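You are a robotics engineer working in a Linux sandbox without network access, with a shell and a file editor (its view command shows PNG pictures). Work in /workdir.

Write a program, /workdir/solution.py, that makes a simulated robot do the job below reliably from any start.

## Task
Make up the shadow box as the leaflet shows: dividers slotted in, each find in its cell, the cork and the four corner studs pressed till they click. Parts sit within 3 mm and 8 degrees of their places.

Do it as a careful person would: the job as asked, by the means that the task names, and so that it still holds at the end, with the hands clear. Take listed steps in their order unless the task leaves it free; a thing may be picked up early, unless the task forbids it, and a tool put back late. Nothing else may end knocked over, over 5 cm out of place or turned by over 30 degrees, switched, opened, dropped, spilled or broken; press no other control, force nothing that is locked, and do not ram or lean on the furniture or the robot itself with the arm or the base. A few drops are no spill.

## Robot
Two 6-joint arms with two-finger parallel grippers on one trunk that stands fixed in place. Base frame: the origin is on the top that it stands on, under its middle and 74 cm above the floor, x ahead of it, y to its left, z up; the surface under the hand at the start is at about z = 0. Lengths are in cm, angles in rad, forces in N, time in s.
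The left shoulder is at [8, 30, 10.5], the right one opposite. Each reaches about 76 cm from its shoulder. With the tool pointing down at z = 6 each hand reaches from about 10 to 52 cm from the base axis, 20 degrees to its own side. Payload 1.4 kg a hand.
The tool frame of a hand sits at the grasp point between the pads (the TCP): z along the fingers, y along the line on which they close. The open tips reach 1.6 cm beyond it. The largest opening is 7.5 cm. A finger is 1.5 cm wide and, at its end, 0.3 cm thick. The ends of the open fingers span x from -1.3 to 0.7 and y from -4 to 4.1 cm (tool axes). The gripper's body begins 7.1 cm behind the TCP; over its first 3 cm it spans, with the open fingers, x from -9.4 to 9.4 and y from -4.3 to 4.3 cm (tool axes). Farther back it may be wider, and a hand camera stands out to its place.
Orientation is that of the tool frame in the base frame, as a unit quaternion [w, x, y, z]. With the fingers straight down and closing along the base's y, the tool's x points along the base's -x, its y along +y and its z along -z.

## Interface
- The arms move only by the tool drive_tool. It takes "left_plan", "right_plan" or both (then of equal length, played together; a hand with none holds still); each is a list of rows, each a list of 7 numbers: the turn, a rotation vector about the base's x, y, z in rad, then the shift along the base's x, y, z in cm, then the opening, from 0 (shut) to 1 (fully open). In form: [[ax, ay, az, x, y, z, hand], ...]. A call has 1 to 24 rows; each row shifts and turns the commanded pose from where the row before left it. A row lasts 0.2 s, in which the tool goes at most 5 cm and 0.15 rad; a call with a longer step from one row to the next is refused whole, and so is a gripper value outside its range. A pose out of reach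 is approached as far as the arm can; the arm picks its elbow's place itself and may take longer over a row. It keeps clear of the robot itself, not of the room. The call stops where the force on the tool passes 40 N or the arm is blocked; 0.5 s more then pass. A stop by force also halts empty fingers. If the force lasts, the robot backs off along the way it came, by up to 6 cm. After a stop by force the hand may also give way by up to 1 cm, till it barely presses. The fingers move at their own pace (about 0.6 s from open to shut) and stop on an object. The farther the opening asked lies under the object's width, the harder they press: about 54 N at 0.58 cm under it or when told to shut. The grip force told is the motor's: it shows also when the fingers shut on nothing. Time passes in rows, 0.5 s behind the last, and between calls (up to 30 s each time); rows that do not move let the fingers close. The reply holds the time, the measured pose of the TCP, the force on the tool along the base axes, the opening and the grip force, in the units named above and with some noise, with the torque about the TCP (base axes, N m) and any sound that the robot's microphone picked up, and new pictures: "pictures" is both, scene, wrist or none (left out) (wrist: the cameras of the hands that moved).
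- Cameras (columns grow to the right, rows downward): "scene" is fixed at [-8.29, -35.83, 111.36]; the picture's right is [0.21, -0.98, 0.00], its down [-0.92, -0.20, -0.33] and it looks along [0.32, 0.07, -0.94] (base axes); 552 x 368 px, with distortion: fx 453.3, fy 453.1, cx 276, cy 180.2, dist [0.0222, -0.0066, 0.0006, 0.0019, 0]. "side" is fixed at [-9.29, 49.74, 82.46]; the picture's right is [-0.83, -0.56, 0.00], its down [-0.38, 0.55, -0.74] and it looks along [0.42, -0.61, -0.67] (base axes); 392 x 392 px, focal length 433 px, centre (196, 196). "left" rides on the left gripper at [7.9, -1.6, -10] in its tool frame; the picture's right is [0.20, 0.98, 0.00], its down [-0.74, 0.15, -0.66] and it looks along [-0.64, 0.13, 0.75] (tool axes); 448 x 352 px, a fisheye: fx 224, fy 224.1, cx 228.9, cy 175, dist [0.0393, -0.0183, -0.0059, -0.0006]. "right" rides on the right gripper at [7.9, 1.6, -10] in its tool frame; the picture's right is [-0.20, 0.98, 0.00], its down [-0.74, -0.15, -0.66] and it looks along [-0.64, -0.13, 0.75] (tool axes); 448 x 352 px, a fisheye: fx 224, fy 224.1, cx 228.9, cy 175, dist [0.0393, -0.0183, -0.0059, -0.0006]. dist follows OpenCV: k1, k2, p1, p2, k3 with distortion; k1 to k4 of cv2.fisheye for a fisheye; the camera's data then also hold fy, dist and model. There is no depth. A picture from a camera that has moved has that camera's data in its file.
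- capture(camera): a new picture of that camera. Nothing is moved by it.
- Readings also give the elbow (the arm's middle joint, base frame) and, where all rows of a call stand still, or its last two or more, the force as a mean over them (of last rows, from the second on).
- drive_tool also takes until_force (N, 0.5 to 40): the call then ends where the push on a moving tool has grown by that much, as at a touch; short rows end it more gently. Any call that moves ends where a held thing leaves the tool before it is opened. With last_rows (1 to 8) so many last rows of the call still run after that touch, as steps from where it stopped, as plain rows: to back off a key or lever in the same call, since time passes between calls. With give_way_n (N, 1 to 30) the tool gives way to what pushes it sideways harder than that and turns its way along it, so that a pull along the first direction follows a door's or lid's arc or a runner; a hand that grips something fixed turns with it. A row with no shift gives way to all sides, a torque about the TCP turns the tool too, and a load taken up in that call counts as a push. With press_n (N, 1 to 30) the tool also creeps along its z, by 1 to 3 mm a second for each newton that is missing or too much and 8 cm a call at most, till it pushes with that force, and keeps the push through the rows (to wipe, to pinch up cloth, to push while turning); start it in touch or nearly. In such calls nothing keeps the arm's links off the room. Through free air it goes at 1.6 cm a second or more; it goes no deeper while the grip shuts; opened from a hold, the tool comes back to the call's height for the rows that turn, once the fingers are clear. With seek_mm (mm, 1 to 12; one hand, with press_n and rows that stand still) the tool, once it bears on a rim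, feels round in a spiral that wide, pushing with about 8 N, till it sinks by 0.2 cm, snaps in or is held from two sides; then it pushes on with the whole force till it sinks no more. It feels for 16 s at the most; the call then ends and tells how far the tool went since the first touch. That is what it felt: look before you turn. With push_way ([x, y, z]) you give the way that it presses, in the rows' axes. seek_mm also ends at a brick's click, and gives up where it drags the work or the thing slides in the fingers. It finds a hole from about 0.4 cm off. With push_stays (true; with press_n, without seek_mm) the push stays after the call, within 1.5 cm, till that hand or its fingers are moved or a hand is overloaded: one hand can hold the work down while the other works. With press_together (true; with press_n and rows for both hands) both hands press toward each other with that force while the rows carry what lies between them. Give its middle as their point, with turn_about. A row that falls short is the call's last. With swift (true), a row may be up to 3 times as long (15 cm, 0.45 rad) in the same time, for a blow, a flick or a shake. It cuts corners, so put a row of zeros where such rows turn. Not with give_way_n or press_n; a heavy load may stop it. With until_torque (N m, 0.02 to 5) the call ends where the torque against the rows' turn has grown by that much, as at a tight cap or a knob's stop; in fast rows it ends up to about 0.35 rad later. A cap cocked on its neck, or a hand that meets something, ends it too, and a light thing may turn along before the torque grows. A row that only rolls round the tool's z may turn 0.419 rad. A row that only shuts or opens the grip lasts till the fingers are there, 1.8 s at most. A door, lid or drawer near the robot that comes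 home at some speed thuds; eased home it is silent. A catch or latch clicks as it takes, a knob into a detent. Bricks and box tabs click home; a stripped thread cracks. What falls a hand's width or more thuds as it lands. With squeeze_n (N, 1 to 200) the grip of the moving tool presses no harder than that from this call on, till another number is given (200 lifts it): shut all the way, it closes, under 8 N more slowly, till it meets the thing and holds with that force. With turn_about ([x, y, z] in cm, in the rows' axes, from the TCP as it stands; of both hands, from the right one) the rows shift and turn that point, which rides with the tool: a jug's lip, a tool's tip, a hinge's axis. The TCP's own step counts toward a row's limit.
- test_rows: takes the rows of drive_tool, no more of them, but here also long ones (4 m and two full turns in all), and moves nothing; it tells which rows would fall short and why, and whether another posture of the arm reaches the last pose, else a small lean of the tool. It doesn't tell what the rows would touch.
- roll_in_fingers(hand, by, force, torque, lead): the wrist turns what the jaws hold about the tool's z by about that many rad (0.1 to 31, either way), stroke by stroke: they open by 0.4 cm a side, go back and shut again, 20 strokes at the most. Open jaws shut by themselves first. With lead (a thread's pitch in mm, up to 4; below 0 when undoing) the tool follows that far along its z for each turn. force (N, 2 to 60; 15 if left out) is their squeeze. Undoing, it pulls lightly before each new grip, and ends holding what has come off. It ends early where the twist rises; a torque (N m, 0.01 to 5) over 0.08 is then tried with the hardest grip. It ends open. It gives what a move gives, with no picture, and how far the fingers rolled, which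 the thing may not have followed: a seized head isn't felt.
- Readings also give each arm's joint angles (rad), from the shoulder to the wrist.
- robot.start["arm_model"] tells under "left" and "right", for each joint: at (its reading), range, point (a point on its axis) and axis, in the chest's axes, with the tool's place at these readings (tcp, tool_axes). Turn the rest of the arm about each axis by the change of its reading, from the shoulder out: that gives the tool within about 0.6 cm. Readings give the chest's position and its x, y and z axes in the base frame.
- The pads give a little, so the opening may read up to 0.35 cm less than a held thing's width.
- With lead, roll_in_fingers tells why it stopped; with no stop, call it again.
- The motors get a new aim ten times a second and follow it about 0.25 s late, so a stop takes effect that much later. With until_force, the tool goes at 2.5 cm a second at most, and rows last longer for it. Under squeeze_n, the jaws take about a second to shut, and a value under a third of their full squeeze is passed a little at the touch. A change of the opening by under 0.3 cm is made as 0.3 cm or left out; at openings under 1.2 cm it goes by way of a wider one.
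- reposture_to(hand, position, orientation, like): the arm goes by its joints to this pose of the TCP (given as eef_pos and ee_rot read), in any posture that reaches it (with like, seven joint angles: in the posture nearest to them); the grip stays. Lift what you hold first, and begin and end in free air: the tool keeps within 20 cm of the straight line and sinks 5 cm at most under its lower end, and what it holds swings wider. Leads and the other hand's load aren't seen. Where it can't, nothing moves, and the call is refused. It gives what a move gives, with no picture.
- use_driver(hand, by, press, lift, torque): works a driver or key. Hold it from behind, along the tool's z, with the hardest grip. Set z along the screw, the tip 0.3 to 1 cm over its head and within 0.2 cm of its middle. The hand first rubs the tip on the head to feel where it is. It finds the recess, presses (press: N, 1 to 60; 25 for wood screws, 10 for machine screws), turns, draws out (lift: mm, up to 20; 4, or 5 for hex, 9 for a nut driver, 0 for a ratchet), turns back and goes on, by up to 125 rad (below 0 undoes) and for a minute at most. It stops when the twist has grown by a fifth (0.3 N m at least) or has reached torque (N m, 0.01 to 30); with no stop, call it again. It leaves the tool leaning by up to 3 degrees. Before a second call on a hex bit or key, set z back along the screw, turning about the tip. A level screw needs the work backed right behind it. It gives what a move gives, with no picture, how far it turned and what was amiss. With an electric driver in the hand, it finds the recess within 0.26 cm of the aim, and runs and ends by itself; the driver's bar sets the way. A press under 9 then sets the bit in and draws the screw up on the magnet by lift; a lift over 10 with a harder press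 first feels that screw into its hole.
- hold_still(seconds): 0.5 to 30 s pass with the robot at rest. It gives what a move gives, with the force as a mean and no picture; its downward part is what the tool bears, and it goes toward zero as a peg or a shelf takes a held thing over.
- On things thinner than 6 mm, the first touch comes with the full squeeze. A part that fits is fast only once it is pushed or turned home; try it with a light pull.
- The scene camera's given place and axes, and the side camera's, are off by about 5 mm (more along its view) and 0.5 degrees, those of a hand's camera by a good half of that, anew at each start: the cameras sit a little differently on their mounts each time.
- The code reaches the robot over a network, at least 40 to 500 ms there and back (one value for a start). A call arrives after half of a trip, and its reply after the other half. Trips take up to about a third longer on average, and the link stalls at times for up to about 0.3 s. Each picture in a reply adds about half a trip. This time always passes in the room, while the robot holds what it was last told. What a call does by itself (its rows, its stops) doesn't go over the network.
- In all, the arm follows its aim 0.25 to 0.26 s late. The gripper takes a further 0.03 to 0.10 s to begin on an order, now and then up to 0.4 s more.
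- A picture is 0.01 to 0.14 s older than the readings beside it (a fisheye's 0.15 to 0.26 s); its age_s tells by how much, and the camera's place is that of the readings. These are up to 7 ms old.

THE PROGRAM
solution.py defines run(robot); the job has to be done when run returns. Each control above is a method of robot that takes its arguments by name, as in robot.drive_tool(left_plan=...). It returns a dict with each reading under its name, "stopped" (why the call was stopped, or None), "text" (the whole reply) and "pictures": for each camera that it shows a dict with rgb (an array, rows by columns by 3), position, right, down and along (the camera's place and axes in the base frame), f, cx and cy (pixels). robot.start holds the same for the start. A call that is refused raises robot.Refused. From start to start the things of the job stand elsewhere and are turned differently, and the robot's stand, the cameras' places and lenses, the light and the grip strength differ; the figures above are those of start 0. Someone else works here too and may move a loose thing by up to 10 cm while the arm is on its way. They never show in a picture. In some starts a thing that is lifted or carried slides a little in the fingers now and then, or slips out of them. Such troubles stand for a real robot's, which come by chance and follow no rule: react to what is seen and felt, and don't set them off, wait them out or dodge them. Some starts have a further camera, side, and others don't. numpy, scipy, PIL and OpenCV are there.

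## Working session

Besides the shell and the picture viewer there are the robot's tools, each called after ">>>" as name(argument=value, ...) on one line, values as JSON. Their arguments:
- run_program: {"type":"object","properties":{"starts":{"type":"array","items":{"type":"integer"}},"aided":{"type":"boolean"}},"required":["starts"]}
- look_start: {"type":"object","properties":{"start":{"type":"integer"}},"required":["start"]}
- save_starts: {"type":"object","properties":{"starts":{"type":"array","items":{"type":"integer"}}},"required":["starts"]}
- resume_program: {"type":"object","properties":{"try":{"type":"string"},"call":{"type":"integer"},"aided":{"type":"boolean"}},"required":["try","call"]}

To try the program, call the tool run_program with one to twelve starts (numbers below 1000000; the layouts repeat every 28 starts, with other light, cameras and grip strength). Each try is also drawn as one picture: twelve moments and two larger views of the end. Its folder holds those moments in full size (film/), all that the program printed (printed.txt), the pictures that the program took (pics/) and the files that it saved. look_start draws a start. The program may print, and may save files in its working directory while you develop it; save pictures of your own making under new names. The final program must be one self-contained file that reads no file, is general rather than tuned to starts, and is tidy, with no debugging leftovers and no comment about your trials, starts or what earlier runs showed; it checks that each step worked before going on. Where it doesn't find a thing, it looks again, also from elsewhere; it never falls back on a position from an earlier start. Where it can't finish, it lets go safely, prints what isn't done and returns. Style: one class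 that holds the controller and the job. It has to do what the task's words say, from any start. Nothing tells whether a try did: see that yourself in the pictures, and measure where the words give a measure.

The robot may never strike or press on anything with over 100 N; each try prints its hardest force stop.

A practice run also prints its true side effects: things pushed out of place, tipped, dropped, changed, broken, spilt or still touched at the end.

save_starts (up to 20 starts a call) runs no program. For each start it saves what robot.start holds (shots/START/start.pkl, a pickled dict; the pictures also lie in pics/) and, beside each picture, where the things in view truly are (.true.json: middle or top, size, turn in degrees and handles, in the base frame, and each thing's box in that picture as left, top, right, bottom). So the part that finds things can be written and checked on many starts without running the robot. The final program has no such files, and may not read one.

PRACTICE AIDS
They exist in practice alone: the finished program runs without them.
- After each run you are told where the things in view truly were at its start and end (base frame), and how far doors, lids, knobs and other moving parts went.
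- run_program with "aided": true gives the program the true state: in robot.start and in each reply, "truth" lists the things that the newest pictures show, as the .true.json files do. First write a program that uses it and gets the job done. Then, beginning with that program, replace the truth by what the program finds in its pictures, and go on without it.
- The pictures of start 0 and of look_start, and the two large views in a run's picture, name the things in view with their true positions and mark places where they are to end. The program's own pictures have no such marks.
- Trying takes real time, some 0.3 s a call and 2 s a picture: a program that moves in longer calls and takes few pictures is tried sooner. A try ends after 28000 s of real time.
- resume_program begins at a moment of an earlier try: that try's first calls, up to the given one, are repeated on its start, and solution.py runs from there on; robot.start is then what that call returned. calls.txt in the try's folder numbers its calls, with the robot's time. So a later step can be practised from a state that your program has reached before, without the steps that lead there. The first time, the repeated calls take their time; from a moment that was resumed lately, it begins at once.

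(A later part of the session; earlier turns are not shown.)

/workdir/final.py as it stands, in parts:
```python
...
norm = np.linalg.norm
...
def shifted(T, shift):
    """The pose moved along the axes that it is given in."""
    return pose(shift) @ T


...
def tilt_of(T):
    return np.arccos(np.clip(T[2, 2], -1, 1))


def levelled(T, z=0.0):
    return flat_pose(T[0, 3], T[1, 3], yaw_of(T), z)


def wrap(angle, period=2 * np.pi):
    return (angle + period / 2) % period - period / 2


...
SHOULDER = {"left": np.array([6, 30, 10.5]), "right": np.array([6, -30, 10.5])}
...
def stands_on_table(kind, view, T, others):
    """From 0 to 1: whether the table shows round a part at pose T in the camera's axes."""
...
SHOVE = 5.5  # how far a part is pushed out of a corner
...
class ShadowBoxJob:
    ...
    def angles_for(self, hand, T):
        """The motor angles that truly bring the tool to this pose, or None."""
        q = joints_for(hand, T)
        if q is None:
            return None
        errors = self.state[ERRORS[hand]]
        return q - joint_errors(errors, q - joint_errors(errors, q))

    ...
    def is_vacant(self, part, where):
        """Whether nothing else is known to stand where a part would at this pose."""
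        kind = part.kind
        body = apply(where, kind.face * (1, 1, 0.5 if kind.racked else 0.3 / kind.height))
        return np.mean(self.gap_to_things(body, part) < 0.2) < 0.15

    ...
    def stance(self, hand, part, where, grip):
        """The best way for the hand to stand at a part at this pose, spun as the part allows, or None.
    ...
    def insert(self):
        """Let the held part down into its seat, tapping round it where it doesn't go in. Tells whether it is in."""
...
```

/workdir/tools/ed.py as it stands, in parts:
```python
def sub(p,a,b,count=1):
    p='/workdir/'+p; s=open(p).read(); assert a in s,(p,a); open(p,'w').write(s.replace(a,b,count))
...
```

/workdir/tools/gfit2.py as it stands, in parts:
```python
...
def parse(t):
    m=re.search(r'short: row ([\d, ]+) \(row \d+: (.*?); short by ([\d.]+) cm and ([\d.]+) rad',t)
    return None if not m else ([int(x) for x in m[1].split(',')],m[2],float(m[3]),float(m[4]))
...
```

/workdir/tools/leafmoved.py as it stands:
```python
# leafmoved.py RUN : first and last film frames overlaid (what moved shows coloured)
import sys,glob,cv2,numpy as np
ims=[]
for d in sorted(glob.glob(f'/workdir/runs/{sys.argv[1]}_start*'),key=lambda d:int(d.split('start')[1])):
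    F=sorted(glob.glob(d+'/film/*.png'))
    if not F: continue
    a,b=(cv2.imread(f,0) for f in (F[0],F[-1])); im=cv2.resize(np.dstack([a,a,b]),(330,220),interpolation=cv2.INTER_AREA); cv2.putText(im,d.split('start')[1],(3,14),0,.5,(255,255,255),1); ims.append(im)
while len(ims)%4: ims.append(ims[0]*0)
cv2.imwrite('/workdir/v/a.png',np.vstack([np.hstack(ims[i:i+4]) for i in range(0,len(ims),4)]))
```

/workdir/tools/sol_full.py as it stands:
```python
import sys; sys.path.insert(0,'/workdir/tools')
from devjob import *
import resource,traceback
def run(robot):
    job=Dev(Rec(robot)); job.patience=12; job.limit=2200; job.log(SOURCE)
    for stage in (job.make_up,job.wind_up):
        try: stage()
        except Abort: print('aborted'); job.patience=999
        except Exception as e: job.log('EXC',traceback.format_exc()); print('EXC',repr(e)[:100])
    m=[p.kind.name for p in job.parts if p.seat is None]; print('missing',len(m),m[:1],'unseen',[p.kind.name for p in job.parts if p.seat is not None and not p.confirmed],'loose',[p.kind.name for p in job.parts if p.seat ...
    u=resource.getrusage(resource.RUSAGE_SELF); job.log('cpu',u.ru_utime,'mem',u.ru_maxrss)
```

```bash
cd /workdir; for x in e_things:156 m_job:166 n_find:42 o_plan:115 o_plan:143; do f=${x%:*}; n=${x#*:}; echo "== $x"; sed -n "$((n-2)),$((n+2))p" src/$f.py; done; grep -n "wrap\b\|tilt_of" src/*.py tools/devjob.py tools/sol_full.py tools/sol_forced.py tools/replay.py tools/stocktest.py tools/leafmoved.py tools/sum.py
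```

```text
== e_things:156
    spins = [flat_pose(0, 0, turn) for turn in np.arange(0, 2 * np.pi - 0.01, period or 15 * DEG)]
    return Record(name=name, solid=solid, colours=np.array(colours), goals=goals, entry=entry, band=band, holds=holds, period=period,
                  spins=spins, pressed=pressed, play=play, bright=bright, racked=width < 1, shallow=entry - goals[0][2, 3] < 0.3, height=height,
                  radius=norm(plane[gap < 0.1], axis=1).max(), face=plane[gap < -min(0.3, 0.35 * width)] + (0, 0, height),
                  around=plane[(gap > 0.35) & (gap < 0.8), :2])
== m_job:166
        """In free air, have the robot aim at the pose in which the arm stands."""
        with contextlib.suppress(self.robot.Refused):
            self.reply = self.robot.reposture_to(hand=hand, position=self.reply[hand + "_eef_pos"], orientation=self.reply[hand + "_ee_rot"],
                                                 like=self.reply[hand + "_joint angles"])
        self.aim[hand], self.lag[hand] = self.reading(hand), np.zeros(6)
== n_find:42
            found.rating, found.place = found.share * looks_like(kind, view, found.pose), view.camera @ found.pose
            if not kind.racked and not self.in_box(where):
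                found.rating *= stands_on_table(kind, view, found.pose, others) * (1 if self.is_vacant(part, levelled(found.place)) else 0.5)
            return found

== o_plan:115
                ends = ((first, part.pose), (second, seat))
                reaches = [norm(where[:2, 3] - SHOULDER[hand][:2]) for hand, where in ends]
                strain = sum((np.maximum(reach - 42, 0) / 4) ** 2 + (norm(spots - SHOULDER[hand][:2], axis=1) - np.clip(reach, 28, 40)) ** 2 / 30
                             for (hand, _), reach in zip(ends, reaches))
                options += [(strain[i], first, spots[i]) for i in np.argsort(strain)[:12] if max(reaches) < 68]
== o_plan:143
            for hand, grip in pushes if onward else ():
                stance = self.stance(hand, unspun, track, grip)
                way = [stance and self.angles_for(hand, shifted(stance.low, track[:3, 0] * length)) for length in np.linspace(2, SHOVE + 1, 3)]
                if all(joint_margin(q) > 0.04 and guard_gap(q, stance.opening) > 0.3
                       and (self.clearances(hand, q, PARKED) > LEAST_ROOM).all() for q in way):
src/a_geometry.py:78:def tilt_of(T):
src/a_geometry.py:86:def wrap(angle, period=2 * np.pi):
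```

```bash
cd /workdir; python - <<'E'
import sys; sys.path.insert(0,'tools')
from ed import sub
sub('src/a_geometry.py','''def tilt_of(T):
    return np.arccos(np.clip(T[2, 2], -1, 1))


''','')
sub('src/a_geometry.py','''def wrap(angle, period=2 * np.pi):
    return (angle + period / 2) % period - period / 2


''','')
sub('src/e_things.py','''                  spins=spins, pressed=pressed, play=play, bright=bright, racked=width < 1, shallow=entry - goals[0][2, 3] < 0.3, height=height,
                  radius=norm(plane[gap < 0.1], axis=1).max(), face=plane[gap < -min(0.3, 0.35 * width)] + (0, 0, height),
                  around=plane[(gap > 0.35) & (gap < 0.8), :2])''','''                  spins=spins, pressed=pressed, play=play, bright=bright, racked=width < 1, shallow=entry - goals[0][2, 3] < 0.3,
                  height=height, radius=norm(plane[gap < 0.1], axis=1).max(), face=plane[gap < -min(0.3, 0.35 * width)] + (0, 0, height),
                  around=plane[(gap > 0.35) & (gap < 0.8), :2])''')
sub('src/m_job.py','''            self.reply = self.robot.reposture_to(hand=hand, position=self.reply[hand + "_eef_pos"], orientation=self.reply[hand + "_ee_rot"],
                                                 like=self.reply[hand + "_joint angles"])''','''            self.reply = self.robot.reposture_to(hand=hand, position=self.reply[hand + "_eef_pos"],
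                                                 orientation=self.reply[hand + "_ee_rot"], like=self.reply[hand + "_joint angles"])''')
sub('src/n_find.py','''                found.rating *= stands_on_table(kind, view, found.pose, others) * (1 if self.is_vacant(part, levelled(found.place)) else 0.5)
''','''                found.rating *= stands_on_table(kind, view, found.pose, others)
                found.rating *= 1 if self.is_vacant(part, levelled(found.place)) else 0.5
''')
sub('src/o_plan.py','''                strain = sum((np.maximum(reach - 42, 0) / 4) ** 2 + (norm(spots - SHOULDER[hand][:2], axis=1) - np.clip(reach, 28, 40)) ** 2 / 30
                             for (hand, _), reach in zip(ends, reaches))''','''                strain = sum((norm(spots - SHOULDER[hand][:2], axis=1) - np.clip(reach, 28, 40)) ** 2 / 30
                             + (np.maximum(reach - 42, 0) / 4) ** 2 for (hand, _), reach in zip(ends, reaches))''')
sub('src/o_plan.py','''                way = [stance and self.angles_for(hand, shifted(stance.low, track[:3, 0] * length)) for length in np.linspace(2, SHOVE + 1, 3)]
''','''                way = [stance and self.angles_for(hand, shifted(stance.low, track[:3, 0] * length))
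                       for length in np.linspace(2, SHOVE + 1, 3)]
''')
E
tools/build.sh; awk 'length>140 {print FILENAME": "FNR": "length}' final.py
python - <<'E'
import ast,re
src=open('/workdir/final.py').read()
t=ast.parse(src)
names=[n.name for n in ast.walk(t) if isinstance(n,(ast.FunctionDef,ast.ClassDef))]
for n in names:
    if len(re.findall(r'\b'+n+r'\b',src))<2: print('unused',n)
for n in t.body:
    if isinstance(n,ast.Assign):
        for x in ast.walk(n.targets[0]):
            if isinstance(x,ast.Name) and len(re.findall(r'\b'+x.id+r'\b',src))<2: print('unused const',x.id)
E
grep -n "open(\|truth\|print(\|imwrite\|pickle" final.py; cp final.py solution.py; cp final.py final_037.py; cp -r src src_037
```

```text
  2244  15871 124300 final.py
unused run
unused __init__
2232:                print(fault, ", ".join(names))
2234:            print("The shadow box is made up.")
2243:            print("Had to stop:", repr(error))
```

>>> run_program(starts=[235,236,237,238,239,240,241,242,243,244,245,246])

```text
start 235: the program ran to its end; ended at 823 s after 469 calls; force stops 0; side effects: none; picture: runs/037_start235/film.png
truly, at the start (base frame, cm): shadow box middle [27.0, -0.9, 2.1], turned -94.0 degrees; red spool middle [29.3, -45.9, 1.4], turned -128.0 degrees; teal spool middle [16.1, -21.4, 1.4], turned 142.0 degrees; tiny bottle middle [40.6, -30.3, 1.6], turned 152.0 degrees; large cog middle [24.5, -29.1, 0.4], turned -19.0 degrees; small cog middle [13.4, -7.4, 0.4], turned -55.0 degrees; large disc bead middle [45.2, 2.1, 0.4], turned -117.0 degrees; small disc bead middle [18.9, -44.5, 0.4], turned 126.0 degrees; domino middle [5.4, -7.1, 0.5], turned 117.0 degrees; resin mask middle [31.9, -37.1, 0.5], turned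 -49.0 degrees; thimble middle [16.5, -36.9, 1.1], turned -19.0 degrees; long divider middle [21.5, 28.3, 1.8], turned -90.0 degrees; short divider middle [26.0, 28.3, 1.8], turned -90.0 degrees; short divider middle [30.5, 28.3, 1.8], turned -90.0 degrees; short divider middle [35.0, 28.3, 1.8], turned -90.0 degrees; cork middle [16.8, -28.3, 0.7], turned 85.0 degrees
truly, at the end (base frame, cm): shadow box middle [27.0, -0.9, 2.1], turned -94.0 degrees; red spool middle [30.9, 7.7, 2.0], turned -46.0 degrees; teal spool middle [23.2, -9.7, 2.0], turned 152.0 degrees; tiny bottle middle [30.0, -4.2, 2.2], turned -123.0 degrees; large cog middle [29.4, -10.2, 2.6], turned 60.0 degrees; small cog middle [29.5, -10.2, 3.4], turned -90.0 degrees; large disc bead middle [24.6, 8.2, 2.6], turned -62.0 degrees; small disc bead middle [24.5, 8.3, 3.4], turned -60.0 degrees; domino middle [24.1, 2.4, 2.7], turned 85.0 degrees; resin mask middle [30.3, 1.8, 2.9], turned -95.0 degrees; thimble middle [23.7, -3.7, 2.7], turned 67.0 degrees; long divider middle [27.0, -0.9, 1.9], turned -94.0 degrees; short divider middle [27.5, 5.1, 1.9], turned -4.0 degrees; short divider middle [27.0, -0.9, 1.9], turned -4.0 degrees; short divider middle [26.5, -6.9, 1.9], turned -5.0 degrees; cork middle [30.0, -4.2, 3.9], turned 111.0 degrees
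The shadow box is made up.

start 236: the program ran to its end; ended at 1275 s after 585 calls; force stops 0; side effects: none; picture: runs/037_start236/film.png
truly, at the start (base frame, cm): shadow box middle [26.5, -14.8, 2.1], turned -2.0 degrees; red spool middle [20.5, -37.6, 1.4], turned 53.0 degrees; teal spool middle [35.3, -29.4, 1.4], turned -77.0 degrees; tiny bottle middle [32.1, -42.4, 1.6], turned -88.0 degrees; large cog middle [20.4, -48.8, 0.4], turned -17.0 degrees; small cog middle [30.1, -28.2, 0.4], turned -63.0 degrees; large disc bead middle [10.1, -48.0, 0.4], turned 93.0 degrees; small disc bead middle [45.0, -59.0, 0.4], turned 35.0 degrees; domino middle [27.3, -35.3, 0.5], turned -112.0 degrees; resin mask middle [46.7, -45.8, 0.5], turned 132.0 degrees; long divider middle [21.5, 8.3, 1.8], turned -90.0 degrees; short divider middle [26.0, 8.3, 1.8], turned -90.0 degrees; short divider middle [30.5, 8.3, 1.8], turned -90.0 degrees; short divider middle [35.0, 8.3, 1.8], turned -90.0 degrees; cork middle [39.4, -43.7, 0.7], turned 118.0 degrees; corner stud middle [40.4, 10.0, 0.5], turned 54.0 degrees
truly, at the end (base frame, cm): shadow box middle [26.5, -14.8, 2.1], turned -2.0 degrees; red spool middle [17.6, -11.3, 2.0], turned -147.0 degrees; teal spool middle [35.4, -18.3, 2.0], turned -82.0 degrees; tiny bottle middle [29.7, -11.8, 2.2], turned -64.0 degrees; large cog middle [35.6, -12.0, 2.6], turned 76.0 degrees; small cog middle [35.7, -12.0, 3.4], turned -73.0 degrees; large disc bead middle [17.4, -17.5, 2.6], turned -92.0 degrees; small disc bead middle [17.4, -17.6, 3.4], turned 164.0 degrees; domino middle [23.4, -17.8, 2.7], turned -2.0 degrees; resin mask middle [23.7, -11.6, 2.9], turned -2.0 degrees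; thimble middle [29.3, -18.1, 2.7], turned -21.0 degrees; long divider middle [26.5, -14.8, 1.9], turned 178.0 degrees; short divider middle [20.5, -14.5, 1.9], turned -92.0 degrees; short divider middle [32.5, -15.1, 1.9], turned -92.0 degrees; short divider middle [26.5, -14.8, 1.9], turned -92.0 degrees; cork middle [29.7, -11.8, 3.9], turned -143.0 degrees
The shadow box is made up.

start 237: the program ran to its end; ended at 899 s after 514 calls; force stops 0; side effects: none; picture: runs/037_start237/film.png
truly, at the start (base frame, cm): shadow box middle [26.8, -8.5, 2.1], turned -90.0 degrees; red spool middle [15.1, -24.3, 1.4], turned -34.0 degrees; teal spool middle [35.8, -50.3, 1.4], turned 167.0 degrees; tiny bottle middle [36.7, -33.7, 1.6], turned 13.0 degrees; large cog middle [41.2, -27.2, 0.4], turned 75.0 degrees; small cog middle [42.4, -51.2, 0.4], turned 133.0 degrees; large disc bead middle [14.2, -16.1, 0.4], turned -49.0 degrees; small disc bead middle [31.5, -26.2, 0.4], turned 64.0 degrees; domino middle [38.9, -0.4, 0.5], turned 132.0 degrees; resin mask middle [31.7, -40.5, 0.5], turned 27.0 degrees; thimble middle [42.4, -33.4, 1.1], turned -137.0 degrees; long divider middle [21.5, 18.3, 1.8], turned -90.0 degrees; short divider middle [26.0, 18.3, 1.8], turned -90.0 degrees; short divider middle [30.5, 18.3, 1.8], turned -90.0 degrees; short divider middle [35.0, 18.3, 1.8], turned -90.0 degrees; cork middle [23.9, -45.7, 0.7], turned 130.0 degrees
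truly, at the end (base frame, cm): shadow box middle [26.8, -8.4, 2.1], turned -90.0 degrees; red spool middle [29.9, 0.5, 2.0], turned 147.0 degrees; teal spool middle [23.6, -17.4, 2.0], turned -163.0 degrees; tiny bottle middle [30.0, -11.4, 2.2], turned 103.0 degrees; large cog middle [29.9, -17.5, 2.6], turned 115.0 degrees; small cog middle [29.9, -17.5, 3.4], turned 126.0 degrees; large disc bead middle [23.7, 0.6, 2.6], turned 11.0 degrees; small disc bead middle [23.7, 0.6, 3.4], turned 93.0 degrees; domino middle [23.7, -5.4, 2.7], turned 90.0 degrees; resin mask middle [29.9, -5.5, 2.9], turned -90.0 degrees; thimble middle [23.6, -11.5, 2.7], turned -139.0 degrees; long divider middle [26.8, -8.4, 1.9], turned -90.0 degrees; short divider middle [26.8, -2.4, 1.9], turned 0.0 degrees; short divider middle [26.8, -8.4, 1.9], turned 0.0 degrees; short divider middle [26.8, -14.4, 1.9], turned 180.0 degrees; cork middle [30.0, -11.4, 3.9], turned -140.0 degrees
The shadow box is made up.

start 238: the program ran to its end; ended at 1228 s after 645 calls; force stops 0; side effects: none; picture: runs/037_start238/film.png
truly, at the start (base frame, cm): shadow box middle [29.6, -9.7, 2.1], turned -95.0 degrees; red spool middle [40.3, -47.5, 1.4], turned -173.0 degrees; teal spool middle [11.0, -41.1, 1.4], turned -116.0 degrees; tiny bottle middle [35.6, -42.0, 1.6], turned -34.0 degrees; large cog middle [29.1, -44.1, 0.4], turned -140.0 degrees; small cog middle [16.9, -19.8, 0.4], turned -88.0 degrees; large disc bead middle [40.9, -41.2, 0.4], turned -88.0 degrees; small disc bead middle [40.1, -28.2, 0.4], turned 114.0 degrees; domino middle [9.1, -5.2, 0.5], turned -49.0 degrees; resin mask middle [7.8, -16.3, 0.5], turned 67.0 degrees; thimble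 middle [29.9, -50.3, 1.1], turned -51.0 degrees; long divider middle [23.3, 18.3, 1.8], turned -88.0 degrees; short divider middle [26.0, 18.3, 1.8], turned -90.0 degrees; short divider middle [30.5, 18.3, 1.8], turned -90.0 degrees; short divider middle [35.0, 18.3, 1.8], turned -90.0 degrees; cork middle [15.4, -41.2, 0.7], turned -152.0 degrees
truly, at the end (base frame, cm): shadow box middle [29.5, -9.7, 2.1], turned -95.0 degrees; red spool middle [33.5, -1.0, 2.0], turned -151.0 degrees; teal spool middle [25.6, -18.4, 2.0], turned -111.0 degrees; tiny bottle middle [32.4, -13.0, 2.2], turned 78.0 degrees; large cog middle [31.8, -18.9, 2.6], turned -44.0 degrees; small cog middle [31.9, -19.0, 3.4], turned -166.0 degrees; large disc bead middle [27.2, -0.5, 2.6], turned 10.0 degrees; small disc bead middle [27.2, -0.4, 3.4], turned 118.0 degrees; domino middle [26.7, -6.3, 2.7], turned 85.0 degrees; resin mask middle [32.9, -6.9, 2.9], turned -95.0 degrees; thimble middle [26.2, -12.4, 2.7], turned -6.0 degrees; long divider middle [29.5, -9.7, 1.9], turned -95.0 degrees; short divider middle [30.1, -3.7, 1.9], turned -5.0 degrees; short divider middle [28.9, -15.6, 1.9], turned 175.0 degrees; short divider middle [29.5, -9.6, 1.9], turned -5.0 degrees; cork middle [32.4, -13.0, 3.9], turned -9.0 degrees
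The shadow box is made up.

start 239: the program ran to its end; ended at 873 s after 510 calls; force stops 0; side effects: none; picture: runs/037_start239/film.png
truly, at the start (base frame, cm): shadow box middle [30.5, 20.6, 2.1], turned -81.0 degrees; red spool middle [14.7, 3.6, 1.4], turned -27.0 degrees; teal spool middle [8.2, 4.2, 1.4], turned 140.0 degrees; tiny bottle middle [43.6, 14.5, 1.6], turned -103.0 degrees; large cog middle [22.1, -12.7, 0.4], turned 149.0 degrees; small cog middle [42.3, 1.2, 0.4], turned -119.0 degrees; large disc bead middle [12.9, -7.5, 0.4], turned -167.0 degrees; small disc bead middle [34.8, -19.3, 0.4], turned -15.0 degrees; domino middle [19.9, -20.4, 0.5], turned 19.0 degrees; resin mask middle [34.2, -3.0, 0.5], turned 138.0 degrees; thimble middle [17.4, 12.5, 1.1], turned -62.0 degrees; long divider middle [21.5, 48.3, 1.8], turned -90.0 degrees; short divider middle [26.0, 48.3, 1.8], turned -90.0 degrees; short divider middle [30.5, 48.3, 1.8], turned -90.0 degrees; short divider middle [35.0, 48.3, 1.8], turned -90.0 degrees; cork middle [3.8, -14.5, 0.7], turned 96.0 degrees
truly, at the end (base frame, cm): shadow box middle [30.5, 20.6, 2.1], turned -81.0 degrees; red spool middle [32.3, 30.0, 2.0], turned 59.0 degrees; teal spool middle [28.7, 11.2, 2.0], turned 167.0 degrees; tiny bottle middle [34.1, 18.1, 2.2], turned -151.0 degrees; large cog middle [34.9, 12.2, 2.6], turned 176.0 degrees; small cog middle [34.9, 12.2, 3.4], turned -152.0 degrees; large disc bead middle [26.0, 29.0, 2.6], turned -80.0 degrees; small disc bead middle [26.0, 29.0, 3.4], turned 85.0 degrees; domino middle [26.8, 23.0, 2.8], turned 98.0 degrees; resin mask middle [33.1, 24.0, 2.9], turned -81.0 degrees; thimble middle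 [27.8, 17.2, 2.7], turned 10.0 degrees; long divider middle [30.5, 20.6, 1.9], turned 99.0 degrees; short divider middle [31.4, 14.7, 1.9], turned -171.0 degrees; short divider middle [30.5, 20.6, 1.9], turned -171.0 degrees; short divider middle [29.6, 26.5, 1.9], turned -171.0 degrees; cork middle [34.1, 18.1, 3.9], turned -87.0 degrees
The shadow box is made up.

start 240: the program ran to its end; ended at 892 s after 491 calls; force stops 0; side effects: none; picture: runs/037_start240/film.png
truly, at the start (base frame, cm): shadow box middle [27.4, -3.5, 2.1], turned -86.0 degrees; red spool middle [20.1, -35.6, 1.4], turned 170.0 degrees; teal spool middle [33.1, -50.1, 1.4], turned -118.0 degrees; tiny bottle middle [41.1, -39.9, 1.6], turned 134.0 degrees; large cog middle [30.1, -36.0, 0.4], turned -31.0 degrees; small cog middle [36.2, -27.9, 0.4], turned -10.0 degrees; large disc bead middle [31.2, -29.3, 0.4], turned 50.0 degrees; small disc bead middle [33.2, -42.6, 0.4], turned -150.0 degrees; domino middle [10.3, -2.1, 0.5], turned 43.0 degrees; resin mask middle [40.0, -19.6, 0.5], turned -35.0 degrees; thimble middle [43.5, -6.6, 1.1], turned -117.0 degrees; long divider middle [21.5, 28.3, 1.8], turned -90.0 degrees; short divider middle [26.0, 28.3, 1.8], turned -90.0 degrees; short divider middle [30.5, 28.3, 1.8], turned -90.0 degrees; short divider middle [35.0, 28.3, 1.8], turned -90.0 degrees; cork middle [40.2, -12.0, 0.7], turned -134.0 degrees
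truly, at the end (base frame, cm): shadow box middle [21.5, -10.7, 2.1], turned -86.0 degrees; red spool middle [24.0, -1.6, 2.0], turned -126.0 degrees; teal spool middle [19.0, -20.0, 2.0], turned -83.0 degrees; tiny bottle middle [24.9, -13.5, 2.2], turned -115.0 degrees; large cog middle [25.2, -19.5, 2.6], turned 43.0 degrees; small cog middle [25.3, -19.5, 3.4], turned 24.0 degrees; large disc bead middle [17.7, -2.0, 2.6], turned 143.0 degrees; small disc bead middle [17.8, -2.0, 3.4], turned -71.0 degrees; domino middle [18.1, -7.9, 2.7], turned -86.0 degrees; resin mask middle [24.4, -7.5, 2.9], turned -86.0 degrees; thimble middle [18.5, -14.0, 2.7], turned -23.0 degrees; long divider middle [21.5, -10.7, 1.9], turned -86.0 degrees; short divider middle [21.1, -4.7, 1.9], turned 4.0 degrees; short divider middle [21.5, -10.7, 1.9], turned 4.0 degrees; short divider middle [21.9, -16.7, 1.9], turned 4.0 degrees; cork middle [24.9, -13.5, 3.9], turned -175.0 degrees
The shadow box is made up.

start 241: the program ran to its end; ended at 927 s after 486 calls; force stops 0; side effects: none; picture: runs/037_start241/film.png
truly, at the start (base frame, cm): shadow box middle [30.7, -2.4, 2.1], turned -97.0 degrees; red spool middle [29.5, -38.9, 1.4], turned -84.0 degrees; teal spool middle [18.8, 3.7, 1.4], turned -37.0 degrees; tiny bottle middle [26.0, 14.4, 1.6], turned -35.0 degrees; large cog middle [14.5, -42.3, 0.4], turned -114.0 degrees; small cog middle [44.0, 15.3, 0.4], turned 66.0 degrees; large disc bead middle [42.3, -43.5, 0.4], turned -175.0 degrees; small disc bead middle [43.5, -11.6, 0.4], turned 125.0 degrees; domino middle [25.1, -23.4, 0.5], turned -29.0 degrees; resin mask middle [36.7, -24.1, 0.5], turned -146.0 degrees; thimble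 middle [13.7, -23.9, 1.1], turned -17.0 degrees; long divider middle [21.5, 28.3, 1.8], turned -90.0 degrees; short divider middle [26.0, 28.3, 1.8], turned -90.0 degrees; short divider middle [30.5, 28.3, 1.8], turned -90.0 degrees; short divider middle [35.0, 28.3, 1.8], turned -90.0 degrees; cork middle [21.7, -30.5, 0.7], turned -63.0 degrees
truly, at the end (base frame, cm): shadow box middle [30.8, -2.3, 2.1], turned -97.0 degrees; red spool middle [35.0, 6.2, 2.0], turned -19.0 degrees; teal spool middle [26.6, -10.9, 2.0], turned -121.0 degrees; tiny bottle middle [33.6, -5.7, 2.2], turned -15.0 degrees; large cog middle [32.8, -11.7, 2.6], turned -71.0 degrees; small cog middle [32.8, -11.6, 3.4], turned 11.0 degrees; large disc bead middle [28.7, 6.9, 2.6], turned -80.0 degrees; small disc bead middle [28.7, 7.0, 3.4], turned 115.0 degrees; domino middle [28.0, 1.0, 2.7], turned -97.0 degrees; resin mask middle [34.3, 0.2, 2.9], turned -97.0 degrees; thimble middle [27.3, -5.0, 2.7], turned 169.0 degrees; long divider middle [30.8, -2.3, 1.9], turned -97.0 degrees; short divider middle [31.5, 3.6, 1.9], turned -7.0 degrees; short divider middle [30.7, -2.3, 1.9], turned -7.0 degrees; short divider middle [30.1, -8.3, 1.9], turned -7.0 degrees; cork middle [33.6, -5.7, 3.9], turned 17.0 degrees
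The shadow box is made up.

start 242: the program ran to its end; ended at 1040 s after 558 calls; force stops 0; side effects: none; picture: runs/037_start242/film.png
truly, at the start (base frame, cm): shadow box middle [28.0, -10.0, 2.1], turned -90.0 degrees; red spool middle [48.0, -43.5, 1.4], turned 32.0 degrees; teal spool middle [39.1, -50.4, 1.4], turned 72.0 degrees; tiny bottle middle [34.6, -46.2, 1.6], turned 77.0 degrees; large cog middle [12.7, -21.4, 0.4], turned -113.0 degrees; small cog middle [39.7, -0.9, 0.4], turned 127.0 degrees; large disc bead middle [24.3, -36.8, 0.4], turned -141.0 degrees; small disc bead middle [38.8, -23.3, 0.4], turned 105.0 degrees; domino middle [4.4, -44.1, 0.5], turned 82.0 degrees; resin mask middle [18.2, -51.4, 0.5], turned 51.0 degrees; thimble middle [24.9, -27.0, 1.1], turned 83.0 degrees; long divider middle [21.5, 18.3, 1.8], turned -90.0 degrees; short divider middle [26.0, 18.3, 1.8], turned -90.0 degrees; short divider middle [30.5, 18.3, 1.8], turned -90.0 degrees; short divider middle [35.0, 18.3, 1.8], turned -90.0 degrees; cork middle [42.4, -5.2, 0.7], turned 153.0 degrees
truly, at the end (base frame, cm): shadow box middle [28.0, -10.0, 2.1], turned -90.0 degrees; red spool middle [31.1, -1.0, 2.0], turned 104.0 degrees; teal spool middle [24.9, -19.0, 2.0], turned 71.0 degrees; tiny bottle middle [31.2, -13.0, 2.2], turned -165.0 degrees; large cog middle [31.1, -18.9, 2.6], turned -38.0 degrees; small cog middle [31.2, -19.0, 3.4], turned -125.0 degrees; large disc bead middle [24.8, -1.0, 2.6], turned -38.0 degrees; small disc bead middle [24.9, -1.0, 3.4], turned 148.0 degrees; domino middle [24.9, -7.0, 2.7], turned 90.0 degrees; resin mask middle [31.1, -7.0, 2.9], turned -90.0 degrees; thimble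 middle [24.8, -13.0, 2.7], turned 69.0 degrees; long divider middle [28.0, -10.0, 1.9], turned -90.0 degrees; short divider middle [28.0, -4.0, 1.9], turned 0.0 degrees; short divider middle [28.0, -9.9, 1.9], turned 0.0 degrees; short divider middle [28.0, -16.0, 1.9], turned 0.0 degrees; cork middle [31.2, -13.0, 3.9], turned 75.0 degrees
The shadow box is made up.

start 243: the program ran to its end; ended at 869 s after 503 calls; force stops 0; side effects: none; picture: runs/037_start243/film.png
truly, at the start (base frame, cm): shadow box middle [28.0, 10.0, 2.1], turned -90.0 degrees; red spool middle [3.0, -17.3, 1.4], turned -137.0 degrees; teal spool middle [11.5, -1.8, 1.4], turned -105.0 degrees; tiny bottle middle [19.9, -7.6, 1.6], turned -174.0 degrees; large cog middle [34.2, -10.0, 0.4], turned -65.0 degrees; small cog middle [8.1, 13.0, 0.4], turned -171.0 degrees; large disc bead middle [42.2, -1.3, 0.4], turned -83.0 degrees; small disc bead middle [49.8, -18.1, 0.4], turned -139.0 degrees; domino middle [47.3, -23.9, 0.5], turned 74.0 degrees; resin mask middle [31.5, -18.2, 0.5], turned 106.0 degrees; thimble middle [14.0, 15.0, 1.1], turned -10.0 degrees; long divider middle [21.5, 38.3, 1.8], turned -90.0 degrees; short divider middle [26.0, 38.3, 1.8], turned -90.0 degrees; short divider middle [30.5, 38.3, 1.8], turned -90.0 degrees; short divider middle [35.0, 38.3, 1.8], turned -90.0 degrees; cork middle [23.8, -9.9, 0.7], turned -90.0 degrees
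truly, at the end (base frame, cm): shadow box middle [28.0, 10.0, 2.1], turned -90.0 degrees; red spool middle [31.1, 19.1, 2.0], turned 72.0 degrees; teal spool middle [24.9, 1.0, 2.0], turned -124.0 degrees; tiny bottle middle [31.2, 7.0, 2.2], turned 126.0 degrees; large cog middle [31.1, 0.9, 2.6], turned -38.0 degrees; small cog middle [31.2, 1.0, 3.4], turned 163.0 degrees; large disc bead middle [24.8, 19.0, 2.6], turned -38.0 degrees; small disc bead middle [24.9, 18.9, 3.4], turned -94.0 degrees; domino middle [24.9, 13.0, 2.7], turned 90.0 degrees; resin mask middle [31.1, 13.0, 2.9], turned -90.0 degrees; thimble middle [24.9, 7.1, 2.7], turned 42.0 degrees; long divider middle [28.0, 10.0, 1.9], turned 90.0 degrees; short divider middle [28.0, 4.0, 1.9], turned -180.0 degrees; short divider middle [28.0, 16.0, 1.9], turned -180.0 degrees; short divider middle [28.1, 10.0, 1.9], turned -180.0 degrees; cork middle [31.2, 7.0, 3.9], turned -135.0 degrees
The shadow box is made up.

start 244: the program ran to its end; ended at 1817 s after 965 calls; force stops 0; side effects: none; picture: runs/037_start244/film.png
truly, at the start (base frame, cm): shadow box middle [22.7, -13.4, 2.1], turned -90.0 degrees; teal spool middle [41.2, -52.2, 1.4], turned 143.0 degrees; tiny bottle middle [37.2, -7.4, 1.6], turned -112.0 degrees; large cog middle [4.6, -17.1, 0.4], turned -90.0 degrees; small cog middle [34.5, -28.3, 0.4], turned 12.0 degrees; large disc bead middle [33.1, -39.1, 0.4], turned -67.0 degrees; small disc bead middle [40.6, -32.3, 0.4], turned -123.0 degrees; domino middle [0.7, -46.7, 0.5], turned 76.0 degrees; resin mask middle [21.1, -33.0, 0.5], turned -41.0 degrees; thimble middle [44.7, -46.5, 1.1], turned -39.0 degrees; long divider middle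 [16.5, 13.3, 1.8], turned -90.0 degrees; short divider middle [21.0, 13.3, 1.8], turned -90.0 degrees; short divider middle [25.5, 13.3, 1.8], turned -90.0 degrees; short divider middle [30.0, 13.3, 1.8], turned -90.0 degrees; cork middle [36.4, -32.6, 0.7], turned -121.0 degrees; corner stud middle [30.3, 2.4, 0.5], turned -65.0 degrees
truly, at the end (base frame, cm): shadow box middle [22.7, -13.4, 2.1], turned -90.0 degrees; red spool middle [25.8, -4.4, 2.0], turned 111.0 degrees; teal spool middle [19.4, -22.4, 2.0], turned 97.0 degrees; tiny bottle middle [25.8, -16.4, 2.2], turned -155.0 degrees; large cog middle [25.8, -22.4, 2.6], turned -166.0 degrees; small cog middle [25.7, -22.4, 3.4], turned 56.0 degrees; large disc bead middle [19.6, -4.3, 2.6], turned 38.0 degrees; small disc bead middle [19.6, -4.4, 3.4], turned -65.0 degrees; domino middle [19.5, -10.4, 2.7], turned -90.0 degrees; resin mask middle [25.8, -10.4, 2.9], turned -91.0 degrees; thimble middle [19.4, -16.4, 2.7], turned -70.0 degrees; long divider middle [22.6, -13.4, 1.9], turned -90.0 degrees; short divider middle [22.7, -7.3, 1.9], turned 0.0 degrees; short divider middle [22.6, -19.3, 1.9], turned 180.0 degrees; short divider middle [22.7, -13.4, 1.9], turned 180.0 degrees; cork middle [25.8, -16.4, 3.9], turned -107.0 degrees
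Not done, not in the box: corner stud

start 245: the program ran to its end; ended at 842 s after 484 calls; force stops 0; side effects: none; picture: runs/037_start245/film.png
truly, at the start (base frame, cm): shadow box middle [27.8, 20.3, 2.1], turned -88.0 degrees; red spool middle [16.3, 24.7, 1.4], turned -31.0 degrees; teal spool middle [14.6, -12.8, 1.4], turned 109.0 degrees; tiny bottle middle [16.4, 0.5, 1.6], turned -56.0 degrees; large cog middle [53.3, -10.6, 0.4], turned -89.0 degrees; small cog middle [29.4, -11.6, 0.4], turned -156.0 degrees; large disc bead middle [8.0, -14.6, 0.4], turned -109.0 degrees; small disc bead middle [30.2, -5.8, 0.4], turned -107.0 degrees; domino middle [24.1, 2.4, 0.5], turned 133.0 degrees; resin mask middle [42.2, -10.3, 0.5], turned -90.0 degrees; thimble middle [38.9, 20.4, 1.1], turned 144.0 degrees; long divider middle [21.5, 48.3, 1.8], turned -90.0 degrees; short divider middle [26.0, 48.3, 1.8], turned -90.0 degrees; short divider middle [30.5, 48.3, 1.8], turned -90.0 degrees; short divider middle [35.0, 48.3, 1.8], turned -90.0 degrees; cork middle [40.2, 14.7, 0.7], turned 22.0 degrees
truly, at the end (base frame, cm): shadow box middle [27.8, 20.3, 2.1], turned -88.0 degrees; red spool middle [30.6, 29.5, 2.0], turned -59.0 degrees; teal spool middle [25.0, 11.2, 2.0], turned 124.0 degrees; tiny bottle middle [31.1, 17.5, 2.2], turned -70.0 degrees; large cog middle [31.3, 11.4, 2.6], turned -60.0 degrees; small cog middle [31.3, 11.5, 3.4], turned -158.0 degrees; large disc bead middle [24.3, 29.2, 2.6], turned -136.0 degrees; small disc bead middle [24.2, 29.2, 3.4], turned 15.0 degrees; domino middle [24.5, 23.2, 2.7], turned -88.0 degrees; resin mask middle [30.9, 23.4, 2.9], turned -88.0 degrees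; thimble middle [24.8, 17.2, 2.7], turned 159.0 degrees; long divider middle [27.8, 20.4, 1.9], turned 92.0 degrees; short divider middle [28.0, 14.4, 1.9], turned -178.0 degrees; short divider middle [27.8, 20.4, 1.9], turned -178.0 degrees; short divider middle [27.5, 26.4, 1.9], turned -178.0 degrees; cork middle [31.1, 17.5, 3.9], turned 37.0 degrees
The shadow box is made up.

start 246: the program ran to its end; ended at 783 s after 435 calls; force stops 0; side effects: none; picture: runs/037_start246/film.png
truly, at the start (base frame, cm): shadow box middle [26.8, 10.6, 2.1], turned -83.0 degrees; red spool middle [11.4, 7.0, 1.4], turned -118.0 degrees; teal spool middle [32.9, -36.4, 1.4], turned 57.0 degrees; tiny bottle middle [14.0, -11.3, 1.6], turned 66.0 degrees; large cog middle [6.1, -16.3, 0.4], turned 26.0 degrees; small cog middle [8.6, -2.3, 0.4], turned -68.0 degrees; large disc bead middle [39.5, -12.3, 0.4], turned -75.0 degrees; small disc bead middle [38.9, -5.5, 0.4], turned -48.0 degrees; domino middle [28.5, -17.7, 0.5], turned -109.0 degrees; resin mask middle [51.1, -17.7, 0.5], turned -22.0 degrees; thimble middle [39.7, 28.3, 1.1], turned -112.0 degrees; long divider middle [22.7, 38.3, 1.8], turned -92.0 degrees; short divider middle [26.0, 38.3, 1.8], turned -90.0 degrees; short divider middle [30.5, 38.3, 1.8], turned -90.0 degrees; short divider middle [35.0, 38.3, 1.8], turned -90.0 degrees; cork middle [19.0, -28.6, 0.7], turned 74.0 degrees
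truly, at the end (base frame, cm): shadow box middle [26.8, 10.6, 2.1], turned -83.0 degrees; red spool middle [28.9, 19.9, 2.0], turned -36.0 degrees; teal spool middle [24.7, 1.2, 2.0], turned 79.0 degrees; tiny bottle middle [30.4, 8.0, 2.2], turned -31.0 degrees; large cog middle [31.0, 2.0, 2.6], turned 68.0 degrees; small cog middle [8.6, -2.3, 0.4], turned -68.0 degrees; large disc bead middle [22.7, 19.1, 2.6], turned -9.0 degrees; small disc bead middle [22.7, 19.2, 3.4], turned -55.0 degrees; domino middle [28.5, -17.7, 0.5], turned -109.0 degrees; resin mask middle [51.1, -17.7, 0.5], turned -22.0 degrees; thimble middle [39.7, 28.3, 1.1], turned -112.0 degrees; long divider middle [26.8, 10.6, 1.9], turned 97.0 degrees; short divider middle [27.6, 4.7, 1.9], turned -173.0 degrees; short divider middle [26.1, 16.6, 1.9], turned -173.0 degrees; short divider middle [26.9, 10.6, 1.9], turned -173.0 degrees; cork middle [30.4, 8.0, 3.9], turned 170.0 degrees
Not done, not in the box: small cog, thimble, domino, mask, corner stud, corner stud, corner stud, corner stud
```

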